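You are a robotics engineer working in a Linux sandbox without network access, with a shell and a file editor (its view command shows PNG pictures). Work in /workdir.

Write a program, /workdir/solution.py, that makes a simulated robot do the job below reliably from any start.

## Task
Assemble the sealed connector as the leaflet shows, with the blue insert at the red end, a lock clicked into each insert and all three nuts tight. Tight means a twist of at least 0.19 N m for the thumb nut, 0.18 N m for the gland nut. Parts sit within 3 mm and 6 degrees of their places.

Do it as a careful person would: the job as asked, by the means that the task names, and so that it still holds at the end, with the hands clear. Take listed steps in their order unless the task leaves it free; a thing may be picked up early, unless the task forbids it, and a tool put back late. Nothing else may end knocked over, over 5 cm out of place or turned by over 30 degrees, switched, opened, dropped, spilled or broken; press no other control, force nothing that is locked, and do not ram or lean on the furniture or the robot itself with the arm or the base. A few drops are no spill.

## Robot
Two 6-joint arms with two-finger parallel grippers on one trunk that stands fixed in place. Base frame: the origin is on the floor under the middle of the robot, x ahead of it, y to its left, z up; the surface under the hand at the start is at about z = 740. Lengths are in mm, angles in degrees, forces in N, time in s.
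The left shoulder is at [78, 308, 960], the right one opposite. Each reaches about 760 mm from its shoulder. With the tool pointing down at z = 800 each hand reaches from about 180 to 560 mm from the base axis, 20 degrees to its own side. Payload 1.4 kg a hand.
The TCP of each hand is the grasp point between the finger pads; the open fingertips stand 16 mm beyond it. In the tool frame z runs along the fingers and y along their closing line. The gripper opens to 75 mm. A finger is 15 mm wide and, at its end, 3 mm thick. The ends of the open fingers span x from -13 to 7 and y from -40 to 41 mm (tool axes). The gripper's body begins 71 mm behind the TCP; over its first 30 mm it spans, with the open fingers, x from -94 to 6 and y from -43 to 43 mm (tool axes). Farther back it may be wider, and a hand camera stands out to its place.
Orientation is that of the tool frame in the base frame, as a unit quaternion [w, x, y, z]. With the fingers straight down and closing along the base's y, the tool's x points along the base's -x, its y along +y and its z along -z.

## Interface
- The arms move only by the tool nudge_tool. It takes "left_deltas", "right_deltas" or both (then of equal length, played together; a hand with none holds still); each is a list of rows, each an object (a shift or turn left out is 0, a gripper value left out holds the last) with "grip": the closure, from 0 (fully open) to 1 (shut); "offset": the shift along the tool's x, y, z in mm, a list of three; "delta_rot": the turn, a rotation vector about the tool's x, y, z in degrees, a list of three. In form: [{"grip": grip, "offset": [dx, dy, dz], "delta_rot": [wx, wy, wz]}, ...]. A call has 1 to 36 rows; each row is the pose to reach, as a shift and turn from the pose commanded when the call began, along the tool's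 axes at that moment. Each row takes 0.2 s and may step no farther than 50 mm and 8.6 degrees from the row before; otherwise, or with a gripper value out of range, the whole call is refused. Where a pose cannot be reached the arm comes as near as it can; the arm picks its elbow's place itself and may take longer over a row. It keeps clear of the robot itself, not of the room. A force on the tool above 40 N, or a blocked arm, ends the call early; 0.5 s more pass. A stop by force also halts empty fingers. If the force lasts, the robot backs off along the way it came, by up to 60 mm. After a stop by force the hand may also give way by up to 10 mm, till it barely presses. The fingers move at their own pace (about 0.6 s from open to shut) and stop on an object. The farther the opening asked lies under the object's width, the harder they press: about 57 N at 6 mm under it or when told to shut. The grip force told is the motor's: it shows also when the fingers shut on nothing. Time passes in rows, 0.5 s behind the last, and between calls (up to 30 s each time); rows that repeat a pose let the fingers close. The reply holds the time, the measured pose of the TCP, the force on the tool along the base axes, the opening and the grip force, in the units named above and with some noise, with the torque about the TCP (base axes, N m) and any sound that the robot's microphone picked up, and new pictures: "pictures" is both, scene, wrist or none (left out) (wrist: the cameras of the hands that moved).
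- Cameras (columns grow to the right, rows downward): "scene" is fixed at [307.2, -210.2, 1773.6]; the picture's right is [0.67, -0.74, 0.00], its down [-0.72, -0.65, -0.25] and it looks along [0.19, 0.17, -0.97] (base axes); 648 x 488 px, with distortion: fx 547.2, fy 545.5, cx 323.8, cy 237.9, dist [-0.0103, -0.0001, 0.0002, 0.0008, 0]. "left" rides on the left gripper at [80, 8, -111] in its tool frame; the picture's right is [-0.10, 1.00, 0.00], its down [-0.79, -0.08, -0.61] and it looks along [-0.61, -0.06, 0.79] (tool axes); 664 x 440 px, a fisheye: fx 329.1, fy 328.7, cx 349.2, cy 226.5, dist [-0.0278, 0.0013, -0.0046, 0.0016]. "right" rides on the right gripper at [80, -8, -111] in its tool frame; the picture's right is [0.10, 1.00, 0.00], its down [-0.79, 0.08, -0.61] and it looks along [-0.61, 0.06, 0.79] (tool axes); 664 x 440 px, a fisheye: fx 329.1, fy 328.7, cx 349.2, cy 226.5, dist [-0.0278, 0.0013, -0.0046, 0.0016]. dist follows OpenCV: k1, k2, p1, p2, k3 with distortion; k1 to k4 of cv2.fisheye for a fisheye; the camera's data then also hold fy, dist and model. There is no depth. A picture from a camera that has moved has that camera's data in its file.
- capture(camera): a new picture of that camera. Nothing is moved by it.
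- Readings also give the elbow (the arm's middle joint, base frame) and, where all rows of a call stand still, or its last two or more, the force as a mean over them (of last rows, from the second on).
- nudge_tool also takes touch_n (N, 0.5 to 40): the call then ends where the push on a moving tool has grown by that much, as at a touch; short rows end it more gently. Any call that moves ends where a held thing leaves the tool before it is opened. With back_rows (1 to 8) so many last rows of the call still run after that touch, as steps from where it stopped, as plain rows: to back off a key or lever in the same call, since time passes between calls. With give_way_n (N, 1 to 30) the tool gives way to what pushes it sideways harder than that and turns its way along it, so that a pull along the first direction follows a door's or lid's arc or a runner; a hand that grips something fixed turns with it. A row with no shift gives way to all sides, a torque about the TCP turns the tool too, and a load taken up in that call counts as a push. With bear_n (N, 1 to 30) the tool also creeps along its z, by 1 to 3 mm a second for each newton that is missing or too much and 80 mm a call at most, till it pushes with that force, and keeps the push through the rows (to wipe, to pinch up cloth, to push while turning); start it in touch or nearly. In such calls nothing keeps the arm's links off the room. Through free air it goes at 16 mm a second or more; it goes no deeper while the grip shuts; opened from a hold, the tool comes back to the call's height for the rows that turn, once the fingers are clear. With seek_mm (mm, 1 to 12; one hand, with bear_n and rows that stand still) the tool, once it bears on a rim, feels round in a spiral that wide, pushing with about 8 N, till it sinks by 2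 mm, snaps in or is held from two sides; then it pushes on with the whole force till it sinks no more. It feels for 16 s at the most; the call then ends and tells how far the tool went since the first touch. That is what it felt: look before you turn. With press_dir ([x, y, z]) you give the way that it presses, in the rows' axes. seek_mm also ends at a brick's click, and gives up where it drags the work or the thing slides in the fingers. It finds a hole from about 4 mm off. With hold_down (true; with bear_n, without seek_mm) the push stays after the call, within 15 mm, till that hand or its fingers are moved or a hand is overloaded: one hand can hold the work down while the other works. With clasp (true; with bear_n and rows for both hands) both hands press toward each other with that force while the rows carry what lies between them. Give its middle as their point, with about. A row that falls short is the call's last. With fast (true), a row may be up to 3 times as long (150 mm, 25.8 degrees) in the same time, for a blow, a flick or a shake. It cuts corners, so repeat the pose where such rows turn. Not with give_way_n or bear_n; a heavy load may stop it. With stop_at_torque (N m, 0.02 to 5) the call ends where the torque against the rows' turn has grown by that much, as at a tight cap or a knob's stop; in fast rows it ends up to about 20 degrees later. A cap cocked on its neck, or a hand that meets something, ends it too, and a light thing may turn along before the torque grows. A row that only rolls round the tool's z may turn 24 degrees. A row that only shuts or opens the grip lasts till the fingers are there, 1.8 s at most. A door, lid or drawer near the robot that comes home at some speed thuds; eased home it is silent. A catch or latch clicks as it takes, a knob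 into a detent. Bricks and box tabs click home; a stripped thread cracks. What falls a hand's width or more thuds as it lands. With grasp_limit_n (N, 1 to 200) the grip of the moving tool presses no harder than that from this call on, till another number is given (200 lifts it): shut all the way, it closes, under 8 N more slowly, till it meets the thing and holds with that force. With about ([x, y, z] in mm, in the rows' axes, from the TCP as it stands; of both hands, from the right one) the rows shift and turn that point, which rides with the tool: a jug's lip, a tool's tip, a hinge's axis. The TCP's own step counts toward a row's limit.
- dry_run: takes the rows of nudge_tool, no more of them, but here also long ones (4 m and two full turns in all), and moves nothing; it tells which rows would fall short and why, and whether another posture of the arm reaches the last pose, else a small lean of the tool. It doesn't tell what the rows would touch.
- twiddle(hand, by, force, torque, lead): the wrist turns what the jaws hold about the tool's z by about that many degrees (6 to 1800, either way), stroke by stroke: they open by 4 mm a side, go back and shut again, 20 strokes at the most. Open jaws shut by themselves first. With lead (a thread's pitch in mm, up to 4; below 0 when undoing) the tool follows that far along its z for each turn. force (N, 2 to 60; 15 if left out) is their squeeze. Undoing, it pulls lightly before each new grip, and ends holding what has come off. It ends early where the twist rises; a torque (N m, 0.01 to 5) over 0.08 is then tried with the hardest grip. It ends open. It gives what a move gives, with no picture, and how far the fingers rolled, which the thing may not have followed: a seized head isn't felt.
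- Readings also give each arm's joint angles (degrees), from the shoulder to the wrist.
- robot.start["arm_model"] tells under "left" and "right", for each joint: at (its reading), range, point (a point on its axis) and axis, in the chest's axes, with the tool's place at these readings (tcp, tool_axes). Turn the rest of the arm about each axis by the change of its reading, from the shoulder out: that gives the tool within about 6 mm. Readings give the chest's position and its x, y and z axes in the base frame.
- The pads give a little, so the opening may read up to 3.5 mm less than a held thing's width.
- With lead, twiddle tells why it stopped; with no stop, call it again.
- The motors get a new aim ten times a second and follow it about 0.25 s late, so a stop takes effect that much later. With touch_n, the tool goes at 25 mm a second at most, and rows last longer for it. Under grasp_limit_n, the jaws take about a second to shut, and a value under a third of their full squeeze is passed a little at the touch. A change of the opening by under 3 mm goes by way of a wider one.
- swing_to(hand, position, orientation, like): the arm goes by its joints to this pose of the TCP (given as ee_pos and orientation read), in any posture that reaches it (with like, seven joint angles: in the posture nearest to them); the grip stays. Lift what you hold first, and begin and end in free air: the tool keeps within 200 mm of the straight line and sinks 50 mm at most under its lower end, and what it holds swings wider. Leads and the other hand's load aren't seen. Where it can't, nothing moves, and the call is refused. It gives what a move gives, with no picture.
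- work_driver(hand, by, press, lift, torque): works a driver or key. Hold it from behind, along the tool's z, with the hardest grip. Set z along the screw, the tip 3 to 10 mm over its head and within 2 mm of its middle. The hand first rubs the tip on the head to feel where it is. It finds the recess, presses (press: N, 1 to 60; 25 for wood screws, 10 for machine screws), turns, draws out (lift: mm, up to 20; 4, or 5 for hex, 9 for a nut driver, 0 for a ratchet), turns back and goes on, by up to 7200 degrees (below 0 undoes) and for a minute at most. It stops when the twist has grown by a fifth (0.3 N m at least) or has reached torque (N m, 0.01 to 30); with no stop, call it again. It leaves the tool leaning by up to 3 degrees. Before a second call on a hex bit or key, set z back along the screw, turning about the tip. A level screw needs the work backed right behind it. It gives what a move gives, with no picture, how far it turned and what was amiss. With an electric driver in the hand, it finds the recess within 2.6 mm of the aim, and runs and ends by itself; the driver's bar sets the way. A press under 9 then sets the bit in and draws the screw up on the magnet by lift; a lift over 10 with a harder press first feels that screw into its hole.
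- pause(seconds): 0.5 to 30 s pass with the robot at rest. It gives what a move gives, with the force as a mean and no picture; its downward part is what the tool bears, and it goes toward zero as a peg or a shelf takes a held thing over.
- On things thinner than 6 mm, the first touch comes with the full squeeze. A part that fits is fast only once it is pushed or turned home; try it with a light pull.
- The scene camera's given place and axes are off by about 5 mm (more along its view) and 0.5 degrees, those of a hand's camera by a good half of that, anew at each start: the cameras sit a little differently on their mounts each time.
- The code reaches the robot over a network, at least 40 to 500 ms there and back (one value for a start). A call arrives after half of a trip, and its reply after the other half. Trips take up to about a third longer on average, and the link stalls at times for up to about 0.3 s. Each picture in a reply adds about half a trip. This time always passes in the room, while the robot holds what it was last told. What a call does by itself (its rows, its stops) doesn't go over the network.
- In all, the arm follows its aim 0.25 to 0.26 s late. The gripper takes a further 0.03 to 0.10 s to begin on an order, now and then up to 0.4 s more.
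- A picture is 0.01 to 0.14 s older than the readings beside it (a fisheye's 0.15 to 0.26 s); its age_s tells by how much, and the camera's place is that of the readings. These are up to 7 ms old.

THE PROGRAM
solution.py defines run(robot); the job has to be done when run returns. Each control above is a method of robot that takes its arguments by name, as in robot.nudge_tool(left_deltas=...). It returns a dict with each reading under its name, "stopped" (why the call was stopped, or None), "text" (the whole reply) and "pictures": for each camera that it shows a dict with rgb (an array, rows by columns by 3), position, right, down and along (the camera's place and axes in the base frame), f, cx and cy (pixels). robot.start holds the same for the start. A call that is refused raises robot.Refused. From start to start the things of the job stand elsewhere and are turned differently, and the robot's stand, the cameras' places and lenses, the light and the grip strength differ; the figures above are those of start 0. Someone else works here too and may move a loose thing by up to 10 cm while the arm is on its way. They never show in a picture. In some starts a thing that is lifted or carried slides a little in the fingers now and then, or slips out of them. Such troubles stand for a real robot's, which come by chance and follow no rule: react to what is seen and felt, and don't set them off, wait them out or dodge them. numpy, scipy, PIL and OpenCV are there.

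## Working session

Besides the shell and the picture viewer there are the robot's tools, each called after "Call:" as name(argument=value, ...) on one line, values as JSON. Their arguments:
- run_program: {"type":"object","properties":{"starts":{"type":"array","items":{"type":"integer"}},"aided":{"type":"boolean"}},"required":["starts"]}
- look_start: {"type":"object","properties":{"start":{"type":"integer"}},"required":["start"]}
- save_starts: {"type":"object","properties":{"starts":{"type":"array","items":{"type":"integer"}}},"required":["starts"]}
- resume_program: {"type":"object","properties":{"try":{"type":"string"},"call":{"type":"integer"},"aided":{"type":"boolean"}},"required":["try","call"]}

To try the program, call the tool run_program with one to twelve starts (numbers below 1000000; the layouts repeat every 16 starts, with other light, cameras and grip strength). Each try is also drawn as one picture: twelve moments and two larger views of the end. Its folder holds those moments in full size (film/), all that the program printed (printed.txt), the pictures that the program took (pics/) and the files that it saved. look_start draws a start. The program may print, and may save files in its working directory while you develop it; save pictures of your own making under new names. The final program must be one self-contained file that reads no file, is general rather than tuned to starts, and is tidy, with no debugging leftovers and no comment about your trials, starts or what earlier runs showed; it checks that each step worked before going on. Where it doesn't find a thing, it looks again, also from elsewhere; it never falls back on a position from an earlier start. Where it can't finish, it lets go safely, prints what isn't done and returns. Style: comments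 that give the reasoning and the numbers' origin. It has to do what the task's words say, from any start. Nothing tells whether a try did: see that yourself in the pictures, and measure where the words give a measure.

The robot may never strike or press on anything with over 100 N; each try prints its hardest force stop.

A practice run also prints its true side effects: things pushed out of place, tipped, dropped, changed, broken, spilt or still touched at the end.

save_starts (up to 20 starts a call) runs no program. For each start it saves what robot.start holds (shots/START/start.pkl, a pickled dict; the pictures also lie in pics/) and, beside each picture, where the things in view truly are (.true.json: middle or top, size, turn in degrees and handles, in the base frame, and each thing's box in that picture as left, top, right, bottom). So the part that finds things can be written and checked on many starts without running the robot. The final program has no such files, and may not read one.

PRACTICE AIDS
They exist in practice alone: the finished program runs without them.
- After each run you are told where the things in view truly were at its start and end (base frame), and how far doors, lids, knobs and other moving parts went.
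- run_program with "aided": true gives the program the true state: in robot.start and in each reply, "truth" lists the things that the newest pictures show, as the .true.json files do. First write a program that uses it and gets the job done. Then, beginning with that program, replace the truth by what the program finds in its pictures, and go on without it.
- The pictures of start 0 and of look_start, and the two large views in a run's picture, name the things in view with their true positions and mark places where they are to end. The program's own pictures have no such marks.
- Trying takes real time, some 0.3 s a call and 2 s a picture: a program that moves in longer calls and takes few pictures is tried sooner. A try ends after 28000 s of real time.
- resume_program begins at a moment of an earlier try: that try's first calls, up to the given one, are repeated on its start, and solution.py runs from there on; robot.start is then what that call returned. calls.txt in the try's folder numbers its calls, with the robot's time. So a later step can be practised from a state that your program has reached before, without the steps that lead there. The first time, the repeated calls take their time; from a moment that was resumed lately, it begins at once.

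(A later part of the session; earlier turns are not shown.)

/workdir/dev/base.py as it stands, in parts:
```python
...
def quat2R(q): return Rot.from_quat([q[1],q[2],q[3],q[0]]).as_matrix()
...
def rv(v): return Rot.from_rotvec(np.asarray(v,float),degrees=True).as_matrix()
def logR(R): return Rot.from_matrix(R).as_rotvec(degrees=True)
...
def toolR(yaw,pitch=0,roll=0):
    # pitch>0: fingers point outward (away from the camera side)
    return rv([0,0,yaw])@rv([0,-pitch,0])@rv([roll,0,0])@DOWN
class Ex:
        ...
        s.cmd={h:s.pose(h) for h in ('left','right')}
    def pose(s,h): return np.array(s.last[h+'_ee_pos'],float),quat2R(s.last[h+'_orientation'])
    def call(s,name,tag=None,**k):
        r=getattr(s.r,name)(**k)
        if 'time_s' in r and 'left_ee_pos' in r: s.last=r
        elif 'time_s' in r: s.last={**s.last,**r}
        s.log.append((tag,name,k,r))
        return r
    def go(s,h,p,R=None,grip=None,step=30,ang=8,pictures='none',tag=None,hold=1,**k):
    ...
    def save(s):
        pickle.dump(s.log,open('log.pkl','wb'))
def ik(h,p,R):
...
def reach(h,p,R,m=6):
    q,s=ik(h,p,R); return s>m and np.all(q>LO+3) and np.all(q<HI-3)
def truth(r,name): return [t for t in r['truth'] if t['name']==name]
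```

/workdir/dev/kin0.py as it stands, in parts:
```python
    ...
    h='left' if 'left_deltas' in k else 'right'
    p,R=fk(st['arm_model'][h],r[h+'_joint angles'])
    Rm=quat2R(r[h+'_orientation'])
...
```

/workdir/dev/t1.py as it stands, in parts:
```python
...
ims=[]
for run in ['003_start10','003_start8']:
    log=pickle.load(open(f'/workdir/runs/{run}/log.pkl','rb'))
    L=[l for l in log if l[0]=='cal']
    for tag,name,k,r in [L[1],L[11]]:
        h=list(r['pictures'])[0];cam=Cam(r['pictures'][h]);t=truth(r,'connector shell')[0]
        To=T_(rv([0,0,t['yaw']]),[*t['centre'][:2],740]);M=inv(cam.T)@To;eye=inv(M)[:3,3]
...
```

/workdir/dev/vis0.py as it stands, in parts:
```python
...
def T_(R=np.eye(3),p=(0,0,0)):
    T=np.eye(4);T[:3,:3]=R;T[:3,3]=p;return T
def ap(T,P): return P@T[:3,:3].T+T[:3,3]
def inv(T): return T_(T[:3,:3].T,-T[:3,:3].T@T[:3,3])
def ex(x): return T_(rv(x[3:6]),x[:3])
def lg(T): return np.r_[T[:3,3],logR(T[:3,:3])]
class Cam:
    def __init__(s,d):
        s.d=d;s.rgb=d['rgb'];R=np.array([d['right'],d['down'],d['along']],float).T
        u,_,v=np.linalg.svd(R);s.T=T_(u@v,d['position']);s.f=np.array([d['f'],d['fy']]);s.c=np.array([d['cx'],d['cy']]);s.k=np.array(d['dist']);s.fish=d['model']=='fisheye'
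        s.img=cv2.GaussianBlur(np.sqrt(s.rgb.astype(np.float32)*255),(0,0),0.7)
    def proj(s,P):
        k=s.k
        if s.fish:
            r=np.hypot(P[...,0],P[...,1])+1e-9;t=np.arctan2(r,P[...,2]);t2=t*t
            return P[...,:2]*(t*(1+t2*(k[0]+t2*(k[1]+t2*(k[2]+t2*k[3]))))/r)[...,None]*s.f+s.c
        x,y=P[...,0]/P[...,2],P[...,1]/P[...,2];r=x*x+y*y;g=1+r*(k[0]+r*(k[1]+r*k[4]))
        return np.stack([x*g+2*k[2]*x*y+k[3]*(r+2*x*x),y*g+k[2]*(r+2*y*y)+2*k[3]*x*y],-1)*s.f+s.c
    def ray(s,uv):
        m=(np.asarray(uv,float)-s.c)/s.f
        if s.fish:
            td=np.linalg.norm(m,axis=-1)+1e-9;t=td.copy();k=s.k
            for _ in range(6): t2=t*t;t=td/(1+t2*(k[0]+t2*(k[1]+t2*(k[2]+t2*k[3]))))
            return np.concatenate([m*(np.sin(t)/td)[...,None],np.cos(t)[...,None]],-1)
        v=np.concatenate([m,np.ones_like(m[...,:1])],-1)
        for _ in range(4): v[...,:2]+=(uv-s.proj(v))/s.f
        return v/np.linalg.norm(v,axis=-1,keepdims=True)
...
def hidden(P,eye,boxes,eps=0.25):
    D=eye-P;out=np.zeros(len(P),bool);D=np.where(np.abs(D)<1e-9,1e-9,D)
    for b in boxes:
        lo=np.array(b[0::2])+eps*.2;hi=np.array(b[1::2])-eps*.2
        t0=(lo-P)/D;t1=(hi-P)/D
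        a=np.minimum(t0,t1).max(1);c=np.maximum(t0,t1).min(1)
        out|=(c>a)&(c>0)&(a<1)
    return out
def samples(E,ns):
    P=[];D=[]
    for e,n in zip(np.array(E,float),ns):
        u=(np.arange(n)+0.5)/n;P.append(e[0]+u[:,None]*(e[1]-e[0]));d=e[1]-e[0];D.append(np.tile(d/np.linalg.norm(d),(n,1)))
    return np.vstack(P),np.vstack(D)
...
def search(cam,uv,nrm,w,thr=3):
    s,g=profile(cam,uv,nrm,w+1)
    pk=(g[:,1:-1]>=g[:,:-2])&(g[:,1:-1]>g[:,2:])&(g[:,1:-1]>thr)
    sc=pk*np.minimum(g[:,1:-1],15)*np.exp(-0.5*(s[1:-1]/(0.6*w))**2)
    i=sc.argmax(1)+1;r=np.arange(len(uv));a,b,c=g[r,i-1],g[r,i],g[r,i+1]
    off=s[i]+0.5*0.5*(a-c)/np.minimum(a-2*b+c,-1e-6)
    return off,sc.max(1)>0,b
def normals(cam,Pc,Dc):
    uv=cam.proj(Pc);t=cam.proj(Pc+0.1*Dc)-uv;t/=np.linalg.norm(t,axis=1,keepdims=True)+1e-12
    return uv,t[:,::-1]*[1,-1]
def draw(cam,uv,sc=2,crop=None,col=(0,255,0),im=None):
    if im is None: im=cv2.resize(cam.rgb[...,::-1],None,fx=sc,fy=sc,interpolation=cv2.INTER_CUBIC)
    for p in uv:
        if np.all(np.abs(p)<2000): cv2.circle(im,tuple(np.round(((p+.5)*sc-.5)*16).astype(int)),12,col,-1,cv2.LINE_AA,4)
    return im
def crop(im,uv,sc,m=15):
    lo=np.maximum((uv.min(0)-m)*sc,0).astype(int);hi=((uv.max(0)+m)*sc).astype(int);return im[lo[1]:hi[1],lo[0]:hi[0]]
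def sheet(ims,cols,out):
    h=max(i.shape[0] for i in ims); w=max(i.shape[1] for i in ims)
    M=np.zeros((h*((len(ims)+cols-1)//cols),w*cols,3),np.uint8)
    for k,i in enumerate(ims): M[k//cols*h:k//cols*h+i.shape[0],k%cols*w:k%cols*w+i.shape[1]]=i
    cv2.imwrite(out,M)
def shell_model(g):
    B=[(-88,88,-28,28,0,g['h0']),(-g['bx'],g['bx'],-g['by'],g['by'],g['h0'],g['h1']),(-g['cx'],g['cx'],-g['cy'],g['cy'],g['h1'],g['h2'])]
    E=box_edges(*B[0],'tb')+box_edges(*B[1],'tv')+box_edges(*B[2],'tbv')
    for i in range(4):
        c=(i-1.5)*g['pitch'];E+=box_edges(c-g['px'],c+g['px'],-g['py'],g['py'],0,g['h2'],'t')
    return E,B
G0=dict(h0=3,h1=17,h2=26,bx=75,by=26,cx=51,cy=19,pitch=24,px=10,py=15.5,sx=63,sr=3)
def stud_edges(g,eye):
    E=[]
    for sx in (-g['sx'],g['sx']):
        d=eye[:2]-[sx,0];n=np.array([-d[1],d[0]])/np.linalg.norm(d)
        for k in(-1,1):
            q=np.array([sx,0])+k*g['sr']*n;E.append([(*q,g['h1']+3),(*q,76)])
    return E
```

View /tmp/a.png

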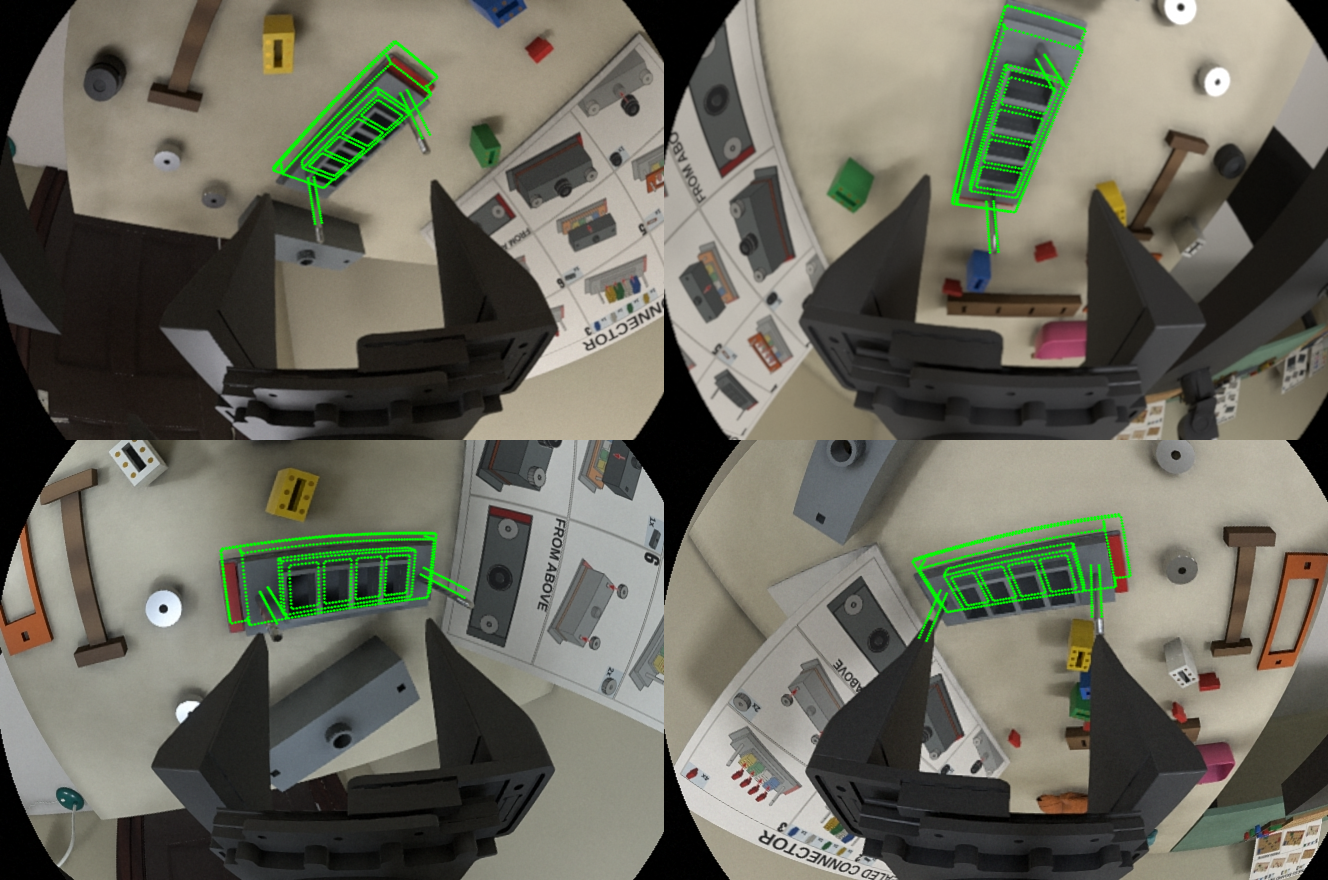

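```bash
cd /workdir; cat >> dev/vis0.py <<'E'
def coarse(cam,M,P,D,w=24):
    gx=cv2.Sobel(cam.img,cv2.CV_32F,1,0)/8;gy=cv2.Sobel(cam.img,cv2.CV_32F,0,1)/8
    uv,n=normals(cam,ap(M,P),D@M[:3,:3].T);H,W=gx.shape[:2]
    gx=np.pad(gx,((w,w),(w,w),(0,0)));gy=np.pad(gy,((w,w),(w,w),(0,0)))
    S=np.zeros((2*w+1,2*w+1),np.float32)
    for (u,v),nn in zip(np.round(uv).astype(int),n):
        if 0<=u<W and 0<=v<H:
            a=gx[v:v+2*w+1,u:u+2*w+1];b=gy[v:v+2*w+1,u:u+2*w+1]
            S+=np.minimum(np.linalg.norm(a*nn[0]+b*nn[1],axis=2),10)-np.minimum(np.linalg.norm(a*nn[1]-b*nn[0],axis=2),10)
    j,i=np.unravel_index(cv2.GaussianBlur(S,(0,0),1).argmax(),S.shape)
    c=uv.mean(0);a=cam.ray(c);b=cam.ray(c+[i-w,j-w]);ax=np.cross(a,b)
    return T_(rv(np.degrees(ax)))@M
def fit(cam,M,getpts,ws=(6,4,3,2,2,1.5,1.5)):
    for w in ws:
        P,D=getpts(inv(M)[:3,3]);uv,n=normals(cam,ap(M,P),D@M[:3,:3].T)
        off,ok,g=search(cam,uv,n,w);ok&=(uv>2).all(1)&(uv<[660,436]).all(1)
        J=np.stack([((cam.proj(ap(M@ex(np.eye(6)[k]*.01),P))-uv)*n).sum(1)/.01 for k in range(6)],1)
        x=np.zeros(6)
        for _ in range(5):
            r=off-J@x;wt=ok/(1+(r/(0.25*w))**2)
            x=np.linalg.solve(J.T@(J*wt[:,None])+np.eye(6)*.05,J.T@(wt*off))
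        M=M@ex(x)
    r=off-J@x
    return M,np.mean(ok&(np.abs(r)<0.7)),(uv,n,off,ok,J)
E
cat > dev/t2.py <<'E'
from vis0 import *
g=dict(G0);V=[]
def pts(g,eye,ns=None):
    E,B=shell_model(g);E=E+stud_edges(g,eye)
    if ns is None: ns=[max(2,int(np.linalg.norm(np.subtract(*e))/2.5)) for e in E]
    P,D=samples(E,ns);return P,D,~hidden(P,eye,B),ns
def gp(eye):
    P,D,v,_=pts(g,eye);return P[v],D[v]
for run in ['003_start10','003_start8','003_start7','003_start11']:
    log=pickle.load(open(f'/workdir/runs/{run}/log.pkl','rb'))
    for tag,name,k,r in [l for l in log if l[0]=='cal']:
        h=list(r['pictures'])[0];cam=Cam(r['pictures'][h]);t=truth(r,'connector shell')[0]
        To=T_(rv([0,0,t['yaw']]),[*t['centre'][:2],740]);M=inv(cam.T)@To
        M=coarse(cam,M,*gp(inv(M)[:3,3]));M,q,_=fit(cam,M,gp)
        V.append(dict(run=run,h=h,cam=cam,To=To,M=M,q=q,r=r))
keys=list(g)
for it in range(8):
    A=np.zeros((len(keys),)*2);b=np.zeros(len(keys))
    for v in V:
        cam=v['cam'];v['M'],v['q'],_=fit(cam,v['M'],gp,(3,2,1.5));M=v['M'];eye=inv(M)[:3,3]
        P,D,vis,ns=pts(g,eye);uv,n=normals(cam,ap(M,P),D@M[:3,:3].T);off,ok,_=search(cam,uv,n,3 if it<5 else 2);ok&=vis
        Jp=np.stack([((cam.proj(ap(M@ex(np.eye(6)[k]*.01),P))-uv)*n).sum(1)/.01 for k in range(6)],1)
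        Jg=np.stack([((cam.proj(ap(M,pts({**g,k:g[k]+.01},eye,ns)[0]))-uv)*n).sum(1)/.01 for k in keys],1)
        wt=ok/(1+(off/(1.5 if it<5 else .6))**2);Hpp=Jp.T@(Jp*wt[:,None]);Hpg=Jp.T@(Jg*wt[:,None]);K=np.linalg.solve(Hpp,Hpg)
        A+=Jg.T@(Jg*wt[:,None])-Hpg.T@K;b+=Jg.T@(wt*off)-K.T@(Jp.T@(wt*off))
    x=np.linalg.solve(A+np.eye(len(keys)),b)
    for k,d in zip(keys,x):g[k]+=d
    print({k:round(float(x),2) for k,x in g.items()},np.mean([v['q'] for v in V]).round(2))
ims=[]
for v in V[::12]:
    uv=v['cam'].proj(ap(v['M'],gp(inv(v['M'])[:3,3])[0]));ims.append(crop(draw(v['cam'],uv,2.5),uv,2.5))
sheet(ims,3,'/tmp/a.png')
out=[]
for v in V:
    h=v['h'];r=v['r'];Tt=T_(quat2R(r[h+'_orientation']),r[h+'_ee_pos']);Tc=v['To']@inv(v['M']);Ttrue=Tc@inv(v['cam'].T)@Tt
    d=lg(inv(Tt)@Ttrue)
    out.append((v['run'],h,r[h+'_joint angles'],Tt,Ttrue,v['q']))
    if v['run'] in('003_start10','003_start8'):print(v['run'][4:],h[0],np.round(r[h+'_joint angles']).astype(int),round(v['q'],2),'tool',d.round(1),'base',(Ttrue[:3,3]-Tt[:3,3]).round(1),logR(Ttrue[:3,:3]@Tt[:3,:3].T).round(1))
pickle.dump(out,open('/tmp/cal.pkl','wb'))
E
cd dev; time python3 t2.py
```

```text
{'h0': 0.84, 'h1': 14.98, 'h2': 24.74, 'bx': 75.53, 'by': 26.71, 'cx': 50.43, 'cy': 18.5, 'pitch': 23.88, 'px': 9.55, 'py': 15.04, 'sx': 63.31, 'sr': 2.81} 0.57
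{'h0': 0.29, 'h1': 14.5, 'h2': 24.44, 'bx': 75.74, 'by': 26.89, 'cx': 49.46, 'cy': 18.32, 'pitch': 23.89, 'px': 9.52, 'py': 14.99, 'sx': 63.53, 'sr': 2.78} 0.82
{'h0': 0.23, 'h1': 14.49, 'h2': 24.42, 'bx': 75.82, 'by': 26.94, 'cx': 48.91, 'cy': 18.29, 'pitch': 23.92, 'px': 9.53, 'py': 15.0, 'sx': 63.63, 'sr': 2.78} 0.85
{'h0': 0.22, 'h1': 14.49, 'h2': 24.39, 'bx': 75.83, 'by': 26.96, 'cx': 48.79, 'cy': 18.29, 'pitch': 23.92, 'px': 9.53, 'py': 15.01, 'sx': 63.66, 'sr': 2.78} 0.87
{'h0': 0.22, 'h1': 14.48, 'h2': 24.38, 'bx': 75.83, 'by': 26.97, 'cx': 48.76, 'cy': 18.3, 'pitch': 23.91, 'px': 9.52, 'py': 15.02, 'sx': 63.68, 'sr': 2.78} 0.87
{'h0': 0.15, 'h1': 14.54, 'h2': 24.45, 'bx': 75.81, 'by': 26.94, 'cx': 48.77, 'cy': 18.32, 'pitch': 23.91, 'px': 9.53, 'py': 15.01, 'sx': 63.67, 'sr': 2.82} 0.87
{'h0': 0.09, 'h1': 14.5, 'h2': 24.43, 'bx': 75.78, 'by': 26.92, 'cx': 48.76, 'cy': 18.33, 'pitch': 23.9, 'px': 9.53, 'py': 15.0, 'sx': 63.65, 'sr': 2.84} 0.87
{'h0': 0.02, 'h1': 14.43, 'h2': 24.36, 'bx': 75.75, 'by': 26.9, 'cx': 48.74, 'cy': 18.32, 'pitch': 23.89, 'px': 9.52, 'py': 14.99, 'sx': 63.62, 'sr': 2.85} 0.87
start10 l [45 52  0 42 76 96 82] 0.92 tool [-2.5  4.8  5.4 -0.8  1.3  1.8] base [ 0.1  5.1 -5.7] [ 0.2  1.5 -1.9]
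start10 l [47 29  0 88 39 97 -6] 0.87 tool [7.3 3.7 5.1 0.4 1.  2. ] base [ 0.6  6.7 -6.9] [ 1.2  0.6 -1.8]
start10 l [ 47  32   0  82  45  95 -74] 0.81 tool [ 1.3 -3.9  5.8  1.2  0.7  2.1] base [-0.8  1.8 -6.8] [ 1.8  0.3 -1.7]
start10 l [ 47  54   0  46  67 100  29] 0.83 tool [ 4.2  3.1  4.9 -0.2  0.8  2.2] base [-1.6  4.  -5.7] [ 1.   0.7 -2. ]
start10 l [36 47  0 64 53 82 44] 0.87 tool [-0.7  6.7  2.6 -0.7  0.9  1.3] base [ 0.3  5.7 -4.3] [ 0.7  0.6 -1.4]
start10 l [43 31  0 90 35 96 85] 0.88 tool [-2.3  8.1  5.2 -0.8  1.3  2.3] base [-1.4  6.2 -7.5] [ 0.6  1.  -2.5]
start10 l [44 36  0 79 43 93  8] 0.84 tool [6.3 5.6 4.7 0.2 0.9 1.6] base [-0.   6.9 -6.8] [ 0.9  0.4 -1.5]
start10 l [ 51  40   0  79  41 102 -57] 0.9 tool [ 6.4 -1.8  6.7  1.7  0.8  1.9] base [ 2.7  5.7 -7. ] [ 1.9  1.2 -1.4]
start10 l [ 40  44   0  71  47  80 -59] 0.59 tool [-0.8  3.6  0.4  2.5  3.4  1.5] base [ 3.3 -1.5  0.5] [ 4.   1.3 -1.6]
start10 r [ 35  31   0  94  37  96 -25] 0.84 tool [-1.8  4.6 -3.6  0.  -1.6  1. ] base [-4.   3.6  2.9] [ 1.6 -0.8 -0.6]
start10 r [ 30  54   0  50  77  84 -66] 0.83 tool [-3.3  2.6  0.6  1.3 -1.6  0.5] base [-3.   3.  -0.1] [ 1.7 -1.  -0.7]
start10 r [ 28  58   0  44  81  79 -67] 0.84 tool [-2.4  2.9  0.6  1.9 -1.5  0.4] base [-3.1  2.1  0.1] [ 1.6 -1.7 -0.9]
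start10 r [ 48  42   0  68  69 117  11] 0.86 tool [-1.1  6.2 -0.6 -1.1 -1.4  1.6] base [-2.5  5.4 -2.2] [ 2.1 -0.9 -0.7]
start10 r [33 32  0 92 39 98 22] 0.8 tool [-1.1  4.  -2.3 -0.5 -1.2  1.3] base [-0.4  4.   2.5] [ 1.1 -1.1 -1.1]
start10 r [18 62  0 39 83 74 38] 0.84 tool [-2.9  2.3 -1.4 -1.8 -1.8  0.3] base [3.7 0.9 1.1] [ 0.9 -2.2 -1. ]
start10 r [ 31  35   0  74  63  89 -34] 0.84 tool [-0.5  3.1 -0.8  0.5 -2.4  1. ] base [-2.7  1.8  0.7] [ 2.  -1.4 -0.9]
start10 r [ 20  50   0  52  78  73 -23] 0.79 tool [-0.2  1.1  0.   0.2 -2.5  0.2] base [-0.5  0.9  0.3] [ 1.4 -1.8 -0.9]
start10 r [ 28  47   0  66  67  78 -91] 0.9 tool [-2.4  2.9 -1.   2.4 -0.3  0.5] base [-3.5  0.5  1.4] [ 1.3 -1.9 -1. ]
start8 l [ 42  52   0  53  60 104 -55] 0.92 tool [2.2 2.3 4.5 1.5 0.9 1.3] base [ 4.   2.  -3.3] [ 1.4  1.4 -0.8]
start8 l [ 44  64   0  38  64 110 -40] 0.87 tool [3.8 4.6 5.2 1.6 1.  1.3] base [ 5.7  4.8 -2.8] [ 1.2  1.8 -0.8]
start8 l [ 32  38   0  78  40  85 -65] 0.88 tool [5.2 1.3 4.2 1.4 0.6 0.6] base [ 3.4  3.7 -4.6] [ 0.9  1.1 -0.7]
start8 l [ 30  50   0  61  48  83 -18] 0.88 tool [4.  4.4 2.8 0.5 1.1 0.8] base [ 1.7  4.9 -4.1] [ 0.8  0.9 -0.9]
start8 l [35 50  0 58 52 97 18] 0.88 tool [ 1.9  7.5  3.3 -0.3  1.2  0.9] base [ 1.4  7.3 -3.8] [ 0.9  1.  -0.7]
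start8 l [ 34  48   0  62  51  89 -65] 0.89 tool [2.7 0.9 4.6 1.4 0.7 0.9] base [ 2.5  1.5 -4.5] [ 1.2  1.  -0.9]
start8 l [ 28  48   0  58  57  78 -65] 0.9 tool [4.6 2.4 3.2 1.  0.5 0.4] base [ 3.4  3.2 -3.9] [ 0.6  0.8 -0.6]
start8 l [28 56  0 50 54 81 -1] 0.9 tool [3.  7.5 2.3 0.  1.3 0.6] base [ 2.1  7.  -4.2] [ 0.8  0.9 -0.7]
start8 l [30 42  0 72 45 90 64] 0.91 tool [-2.4  8.   4.1 -1.   0.4  0.6] base [-0.8  7.  -6.1] [ 0.8  0.8 -0.5]
start8 r [ 27  41   0  70  49  81 -30] 0.83 tool [ 3.9 -5.   3.7 -1.   3.1 -0.9] base [ 3.4 -4.6 -4.6] [-2.4  2.2  1.1]
start8 r [ 38  57   0  45  64 108  46] 0.87 tool [-1.1 -5.9  5.8  2.3  0.3 -1.9] base [ 2.1 -6.5 -4.8] [-2.8  0.8  0.9]
start8 r [ 31  51   0  55  56  86 -36] 0.84 tool [ 4.2 -4.1  3.6 -1.2  3.3 -0.9] base [ 3.1 -4.7 -4.1] [-2.7  2.2  0.8]
start8 r [33 61  0 34 71 96 28] 0.85 tool [ 2.  -6.8  5.7  2.4  1.3 -1.3] base [-0.  -6.6 -6.2] [-2.7  1.1  0.6]
start8 r [ 40  48   0  58  59 105 -36] 0.85 tool [ 3.5 -4.3  5.  -1.2  3.2 -2.1] base [ 4.8 -4.6 -3.3] [-3.4  2.1  0.9]
start8 r [ 37  44   0  62  56  99 -25] 0.87 tool [ 3.6 -5.3  4.3 -0.7  3.4 -2.1] base [ 4.1 -5.5 -3.5] [-3.2  2.2  1.2]
start8 r [31 60  0 37 68 93 29] 0.85 tool [ 1.  -4.5  4.1  2.2  1.2 -1.4] base [ 0.2 -4.1 -4.6] [-2.5  1.   0.9]
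start8 r [25 49  0 66 44 82 36] 0.88 tool [ 0.1 -7.3  5.9  2.6  1.1 -0.7] base [ 0.6 -5.1 -7.9] [-2.5  1.3  0.5]
start8 r [ 33  61   0  34  72  92 -14] 0.88 tool [ 1.8 -5.7  3.2  0.3  3.1 -1.2] base [ 3.6 -4.9 -2.9] [-2.7  1.8  0.8]
real	0m20.788s
user	0m20.470s
sys	0m0.500s
```

View /tmp/a.png

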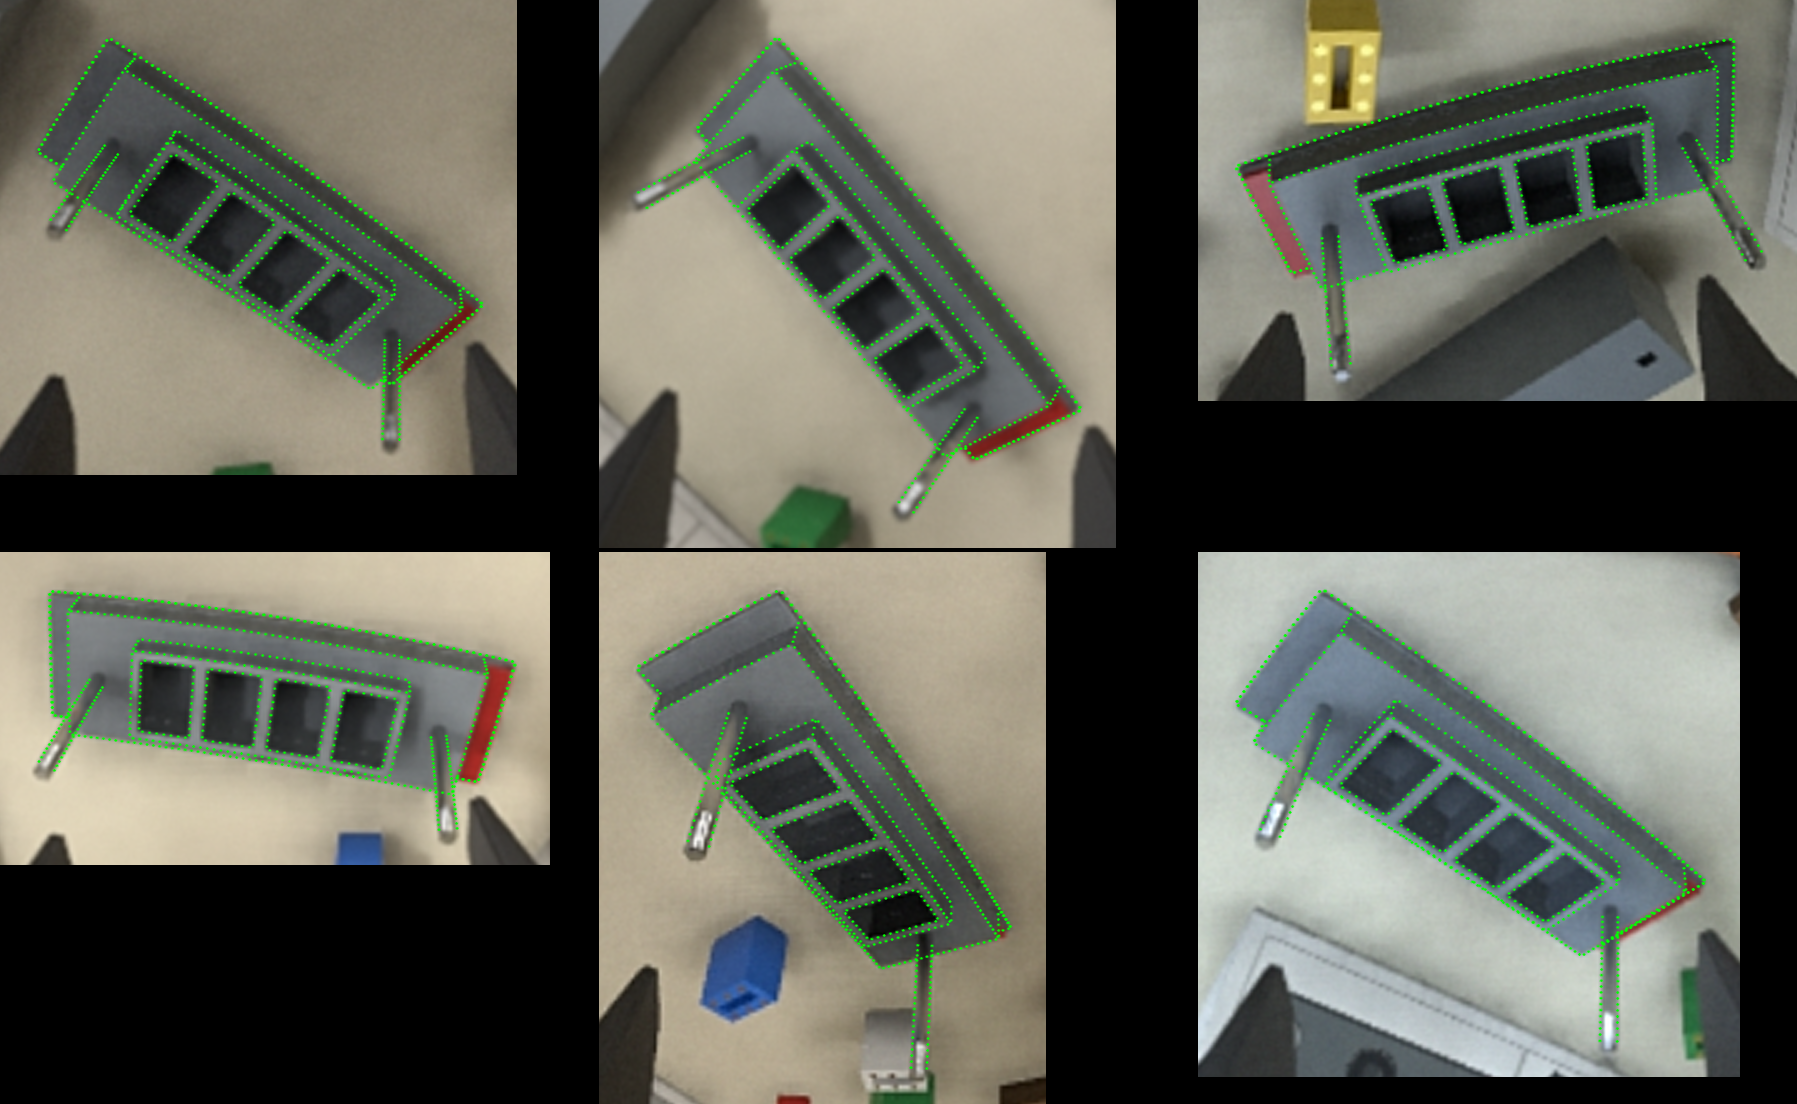

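```bash
cd /workdir; cat >> dev/vis0.py <<'E'
def fk(h,q,axes=False):
    sg=1 if h=='right' else -1
    Rz=lambda a:rv([0,0,a]);Ry=lambda a:rv([0,a,0]);Rx=lambda a:rv([a,0,0])
    T=T_(Rz(sg*q[0]),[60,-300*sg,960]);A=[(T[:3,3],T[:3,2]*sg)]
    T=T@T_(Ry(q[1]),[20,0,0]);A.append((T[:3,3],T[:3,1]))
    T=T@T_(Ry(q[2]-13.76),[0,0,264]);A.append((T[:3,3],T[:3,1]))
    T=T@T_(Ry(q[3]+13.76),[0,0,252.3]);A.append((T[:3,3],T[:3,1]))
    T=T@T_(Rx(sg*(q[4]-90)),[0,0,74]);A.append((T[:3,3],T[:3,0]*sg))
    T=T@T_(Rz(sg*q[5]));A.append((T[:3,3],T[:3,2]*sg))
    T=T@T_(p=[44,0,166.3])
    return (T,A) if axes else T
E
cat > dev/t3.py <<'E'
from vis0 import *
from scipy.optimize import least_squares
np.set_printoptions(linewidth=200,suppress=True)
D=pickle.load(open('/tmp/cal.pkl','rb'))
for d in D[::20]: print(lg(inv(fk(d[1],np.delete(d[2],2)))@d[3]).round(2))
for run in sorted(set(d[0] for d in D)):
  for h in('left','right'):
    S=[d for d in D if d[0]==run and d[1]==h and d[5]>0.75]
    Q=[np.delete(d[2],2) for d in S]
    def res(x,raw=False):
        r=[]
        for d,q in zip(S,Q):
            Tp=T_(p=[0,0,-3.5])@T_(rv([0,0,x[14]]),[x[12],x[13],0])@fk(h,q+x[:6])@inv(fk(h,q))@d[3]@ex(x[6:12])
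            c=T_(p=[0,0,90])
            r.append(lg(inv(Tp@c)@d[4]@c))
        r=np.array(r)
        return r if raw else np.r_[(r/[.4,.4,.4,.15,.15,.15]).ravel(),x[:6]/2,x[6:9]/2,x[9:12]/.3,x[12:14]/.5,x[14]/.05]
    s=least_squares(res,np.zeros(15));print(run,h,len(S),'dq',s.x[:6].round(2),'cam',s.x[6:12].round(1),'rms',res(s.x,True).std(0).round(2))
E
cd dev; time python3 t3.py
```

```text
[-0.23 -0.1   0.31 -0.03  0.02 -0.02]
[-0.06  0.05  0.02 -0.01 -0.02  0.01]
[-0.19  0.5   0.16 -0.06  0.    0.06]
[-0.24  0.05 -0.27 -0.06 -0.06  0.02]
003_start10 left 8 dq [-0.6   0.17  0.68  0.03 -0.55 -2.31] cam [ 0.  -0.4 -2.2  0.1  0.4  0.1] rms [1.13 0.79 0.74 0.3  0.4  0.25]
003_start10 right 9 dq [-0.1  -1.04  1.61 -2.39 -0.59  0.63] cam [-1.9  2.4 -3.6  0.1 -0.2 -0. ] rms [0.63 0.57 0.89 0.34 0.37 0.11]
003_start11 left 9 dq [-0.2   0.48  0.08  0.44  0.88  1.47] cam [-3.8 -1.1 -0.8 -0.2  0.2 -0. ] rms [0.83 0.37 0.79 0.25 0.21 0.19]
003_start11 right 9 dq [-0.97  0.03  0.11  1.03 -1.44 -2.69] cam [-1.8  4.6 -1.5  0.1 -0.2 -0.1] rms [0.54 0.75 0.76 0.33 0.25 0.19]
003_start7 left 9 dq [-0.46  0.5  -0.17  0.48 -0.03  0.73] cam [-0.9  0.6 -3.8 -0.2  0.1 -0. ] rms [0.67 0.73 0.68 0.28 0.19 0.14]
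003_start7 right 9 dq [ 0.19 -1.09  1.77 -2.23 -0.84 -0.83] cam [-4.1 -0.2  1.2  0.3  0.1 -0. ] rms [1.22 1.   1.26 0.25 0.35 0.22]
003_start8 left 9 dq [-0.47  0.42 -0.67  1.5  -0.08 -1.2 ] cam [-1.   2.8 -0.1  0.2  0.  -0. ] rms [0.6  0.76 0.45 0.21 0.08 0.14]
003_start8 right 9 dq [-0.07  1.24 -1.83  3.06  1.85 -1.07] cam [-1.2 -0.7 -1.2 -0.8  0.1 -0. ] rms [1.   0.97 0.8  0.39 0.16 0.22]
real	0m1.744s
user	0m1.868s
sys	0m0.048s
```

```bash
cd /workdir; python3 - <<'E'
import re
s=open('dev/vis0.py').read()
a=s.index('def T_');b=s.index('class Cam');c=s.index('def fk(')
open('dev/base2.py','w').write(open('dev/base.py').read()+s[a:b]+s[c:]+'''
import builtins
_f=open('out.txt','w')
def print(*a): builtins.print(*a,file=_f,flush=True)
''')
E
cat > dev/e3.py <<'E'
DQ={'left':np.array([-0.6,.17,.68,.03,-.55,-2.31]),'right':np.array([-0.1,-1.04,1.61,-2.39,-.59,.63])}
def run(robot):
    e=Ex(robot)
    def tg(h,p,R,**k):
        q,s=ik(h,p,R)
        if not reach(h,p,R,2): print('UNREACHABLE',h,p,q.round(),s)
        T=fk(h,q-DQ[h]); return e.go(h,T[:3,3],T[:3,:3],**k)
    def aim(h,target,yaw,pitch,dist):
        R=toolR(yaw,pitch); cam=np.array(target)-R@(np.array([-0.85,0,0.52])*dist); return cam-R@np.array([80,0,-111]),R
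    try:
        tg('left',[280,420,980],toolR(0)); tg('right',[330,-100,900],toolR(20))
        for g in (0.3,0.6,1.0,0.0): e.go('right',*e.cmd['right'],grip=g,hold=4,pictures='wrist',tag='fing')
        # friction
        for ax in ([1,0,0],[0,1,0],[0,0,1]):
            for d in [5,.5,.5,.5,-.5,-.5,-.5,-.5,-.5,-1,-1,1,1,1]:
                e.go('right',e.cmd['right'][0]+np.array(ax)*d,tag='fric',hold=0)
        # side views
        def show(tag,grip=None):
            tg('right',[330,-60,960],toolR(0),tag='x',grip=grip)
            for pit,dz in ((35,0),(55,-50)):
                p,R=aim('left',[330,-60,950],-90,pit,170)
                print(p)
                if pit==35: tg('left',p,R,tag=tag,pictures='wrist')
        tg('right',[330,-120,960],toolR(0))
        tg('left',[330,200,1000],toolR(-90,20))
        tg('left',[330,110,1000],toolR(-90,60),pictures='wrist',tag='side')
        e.go('right',*e.cmd['right'],grip=1.0,hold=4); e.call('capture',tag='side',camera='left')
        tg('left',[330,200,1000],toolR(-90,60))
        def fetch(name,p,yaw,w,pitch=0,k=0):
            R=toolR(yaw,pitch); p=np.array(p,float)
            tg('right',[p[0]-30,p[1]-20,900],R,grip=1-w/75,tag='x')
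            tg('right',p+[0,0,35],R,pictures='wrist',tag='pre '+name)
            tg('right',p,R,touch_n=6,tag='down')
            e.go('right',*e.cmd['right'],grip=1.0,hold=4,pictures='wrist',tag='grip '+name)
            tg('right',[p[0]-30,p[1]-20,900],R,tag='x')
            tg('right',[330,-90,960],toolR(0),pictures='wrist',tag='held '+name)
            r=e.call('pause',seconds=1); print(name,r['right_mean force'])
            tg('left',[330,110,1000],toolR(-90,60),pictures='wrist',tag='side '+name)
            tg('right',[330,-70,1010],toolR(60,0,0)@rv([0,-45,0]),tag='x')
            e.call('capture',tag='under '+name,camera='left')
            tg('right',[330,-90,960],toolR(0))
            tg('right',[p[0]-30,p[1]-20,900],R,tag='x')
            tg('right',p+[0,0,20],R,tag='x')
            tg('right',p,R,touch_n=6,tag='down')
            e.go('right',*e.cmd['right'],grip=1-w/75,hold=4,tag='open')
            tg('right',p+[0,0,60],R,tag='x')
            tg('right',[p[0]-30,p[1]-20,900],R,tag='x')
        fetch('insert',[358,-2,782],26,46)
        fetch('lock',[335,93,769],81,40)
        fetch('nut',[368,-188,759],20,42)
        fetch('gland',[240,-71,759],40,50)
        fetch('hood',[486,-215,780],-7,72)
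        tg('left',[280,420,980],toolR(0))
        R=toolR(84)
        tg('right',[450,-68,880],R,grip=0.0); tg('right',[462,-68,762],R,touch_n=8)
        e.go('right',*e.cmd['right'],grip=1.0,hold=4)
        tg('right',[450,-68,860],R); tg('right',[400,-290,860],toolR(20)); tg('right',[400,-290,762],toolR(20),touch_n=8)
        e.go('right',*e.cmd['right'],grip=0.0,hold=4)
        tg('right',[400,-290,900],toolR(20))
    finally:
        e.save()
E
cat dev/base2.py dev/e3.py > solution.py
```

```text
(no output)
```

Call:
run_program(starts=[10], aided=true)

```text
start 10: the program ran to its end; ended at 233 s after 148 calls; force stops 0; side effects: none; picture: runs/004_start10/film.png
truly, at the start (base frame, mm): connector shell middle [462.0, -68.0, 780.0], turned -96.0 degrees; blue contact insert middle [469.0, 110.0, 758.0], turned 169.0 degrees; white contact insert middle [238.0, 33.0, 758.0], turned 165.0 degrees; green contact insert middle [589.0, -4.0, 758.0], turned 45.0 degrees; yellow contact insert middle [358.0, -2.0, 758.0], turned -154.0 degrees; gasket middle [268.0, 161.0, 742.0], turned 86.0 degrees; connector hood middle [486.0, -215.0, 768.0], turned -7.0 degrees; insert lock middle [335.0, 93.0, 750.0], turned -99.0 degrees; insert lock middle [496.0, 159.0, 750.0], turned 75.0 degrees; insert lock middle [400.0, 79.0, 750.0], turned 123.0 degrees; insert lock middle [547.0, 110.0, 750.0], turned 177.0 degrees; thumb nut middle [368.0, -188.0, 747.0], turned 45.0 degrees; thumb nut middle [310.0, -144.0, 747.0], turned -113.0 degrees; gland nut middle [240.0, -71.0, 749.0], turned -141.0 degrees; clothes peg middle [300.0, 430.0, 745.0], turned -10.0 degrees; peg tub middle [300.0, 305.0, 760.0], turned -90.0 degrees
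truly, at the end (base frame, mm): connector shell middle [462.0, -68.0, 780.0], turned -96.0 degrees; blue contact insert middle [469.0, 110.0, 758.0], turned 169.0 degrees; white contact insert middle [238.0, 33.0, 758.0], turned 165.0 degrees; green contact insert middle [589.0, -4.0, 758.0], turned 45.0 degrees; yellow contact insert middle [361.0, -3.0, 758.0], turned -140.0 degrees; gasket middle [268.0, 161.0, 742.0], turned 86.0 degrees; connector hood middle [486.0, -215.0, 768.0], turned -7.0 degrees; insert lock middle [335.0, 93.0, 750.0], turned -99.0 degrees; insert lock middle [496.0, 159.0, 750.0], turned 75.0 degrees; insert lock middle [400.0, 79.0, 750.0], turned 123.0 degrees; insert lock middle [547.0, 110.0, 750.0], turned 177.0 degrees; thumb nut middle [368.0, -188.0, 747.0], turned 45.0 degrees; thumb nut middle [310.0, -144.0, 747.0], turned -113.0 degrees; gland nut middle [240.0, -71.0, 749.0], turned -141.0 degrees; clothes peg middle [300.0, 430.0, 745.0], turned -10.0 degrees; peg tub middle [300.0, 305.0, 760.0], turned -90.0 degrees
```

```bash
cd /workdir; grep -v -E '^(fric)' runs/004_start10/out.txt | cut -c1-170 | head -24; ls runs/004_start10/pics | grep png | tr '\n' ' '
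```

```text
None left cmd [283.3 418.6 983.4] err [ 0.   0.3 -0.7] rot [-0.2 -0.1  0. ] F [-0.6, 1.2, -0.6] w 75.0 stop None t 1.0
None right cmd [ 328.5 -102.9  901.7] err [-2.1  0.1  0.2] rot [ 0.   0.1 -0. ] F [-1.1, -0.3, 0.6] w 75.0 stop None t 2.9
fing right cmd [ 328.5 -102.9  901.7] err [-1.   1.   0.3] rot [ 0.1  0.1 -0. ] F [-1.2, -0.7, -0.1] w 53.0 stop None t 4.8
fing right cmd [ 328.5 -102.9  901.7] err [-1.   0.9 -0.2] rot [ 0.1 -0.  -0. ] F [-0.4, 0.5, 0.2] w 30.0 stop None t 6.7
fing right cmd [ 328.5 -102.9  901.7] err [-1.1  0.9 -0.1] rot [ 0.1 -0.  -0. ] F [0.4, 0.4, -0.4] w 0.0 stop None t 8.6
fing right cmd [ 328.5 -102.9  901.7] err [-1.   0.8 -0.1] rot [ 0.1 -0.  -0.1] F [0.1, 0.4, 0.5] w 75.0 stop None t 10.9
None right cmd [ 327.9 -123.   962. ] err [ 1.1  0.2 -0.5] rot [ 0.  -0.1  0.2] F [1.2, -0.1, -0.9] w 75.0 stop None t 48.5
None left cmd [ 330.2  197.9 1003.8] err [-1.1  0.5 -1.2] rot [ 0.1 -0.   0.1] F [-1.6, 1.0, -2.0] w 75.0 stop None t 51.8
side left cmd [ 329.5  107.6 1003.5] err [ 0.1  1.  -0. ] rot [ 0.2  0.1 -0.1] F [0.7, 0.4, 0.1] w 75.0 stop None t 53.6
None right cmd [ 327.9 -123.   962. ] err [ 0.2 -0.2  0.3] rot [ 0.  -0.   0.3] F [0.9, 0.6, 0.1] w 0.0 stop None t 55.8
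None left cmd [ 329.5  198.5 1002.3] err [-0.5 -0.  -1.7] rot [-0.1  0.1 -0.1] F [-0.9, -0.7, 0.0] w 75.0 stop None t 57.9
x right cmd [326.4 -25.6 900.9] err [ 0.8 -1.2  2.5] rot [ 0.   0.1 -0. ] F [-1.2, -1.0, -0.7] w 46.4 stop None t 59.5
pre insert right cmd [356.1  -5.8 817.1] err [-1.9 -0.6  1.6] rot [-0.1  0.1 -0.1] F [-1.1, -0.1, 0.3] w 46.4 stop None t 61.2
down right cmd [356.1  -5.8 781.8] err [-0.3  0.1  1.9] rot [ 0.   0.1 -0. ] F [-0.5, -0.6, -0.2] w 46.4 stop None t 63.5
grip insert right cmd [356.1  -5.8 781.8] err [-0.2 -0.1  1.9] rot [ 0.2  0.2 -0.1] F [0.8, -0.3, 2.2] w 29.3 stop None t 65.4
x right cmd [326.4 -25.6 900.9] err [ 0.5 -0.2 -1.9] rot [-0.1  0.1  0.1] F [0.3, 0.9, -0.7] w 29.3 stop None t 67.4
held insert right cmd [327.9 -93.2 961.6] err [ 0.7  0.3 -1.7] rot [-0.2 -0.   0.3] F [0.4, 0.5, -0.3] w 29.3 stop None t 69.0
insert [0.88, 0.27, 0.04]
side insert left cmd [ 329.5  107.6 1003.5] err [-0.3 -0.2  0.7] rot [ 0.2  0.3 -0.2] F [1.1, 0.4, 0.2] w 75.0 stop None t 72.4
x right cmd [ 329.7  -72.  1009.1] err [-1.1 -0.7 -1. ] rot [-0.1  0.2 -0.3] F [1.4, 0.9, 1.0] w 29.3 stop None t 75.3
None right cmd [327.9 -93.2 961.6] err [-0.   0.2  0.2] rot [-0.1 -0.   0.4] F [-1.5, -1.2, -0.9] w 29.3 stop None t 78.4
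x right cmd [326.4 -25.6 900.9] err [-0.7 -1.4 -0.3] rot [ 0.  -0.2 -0.2] F [-0.4, -1.0, -1.5] w 29.3 stop None t 80.1
x right cmd [356.1  -5.8 802. ] err [-0.3  1.  -0.4] rot [-0.  -0.3 -0.2] F [-1.0, -0.9, -0.6] w 29.3 stop None t 81.7
down right cmd [356.1  -5.8 781.8] err [-0.3  0.8  1.8] rot [-0.  -0.3 -0.2] F [-0.1, -0.5, 2.4] w 29.3 stop None t 83.4
000_left.png 000_right.png 000_scene.png 003_right.png 004_right.png 006_right.png 007_right.png 060_left.png 063_left.png 067_right.png 069_right.png 072_right.png 075_left.png 077_left.png 088_right.png 091_right.png 094_right.png 096_left.png 099_left.png 111_right.png 113_right.png 115_right.png 118_left.png 120_left.png 131_right.png 133_right.png 136_right.png 138_left.png 140_left.png 151_right.png 153_right.png 156_right.png 158_left.png 160_left.png 
```

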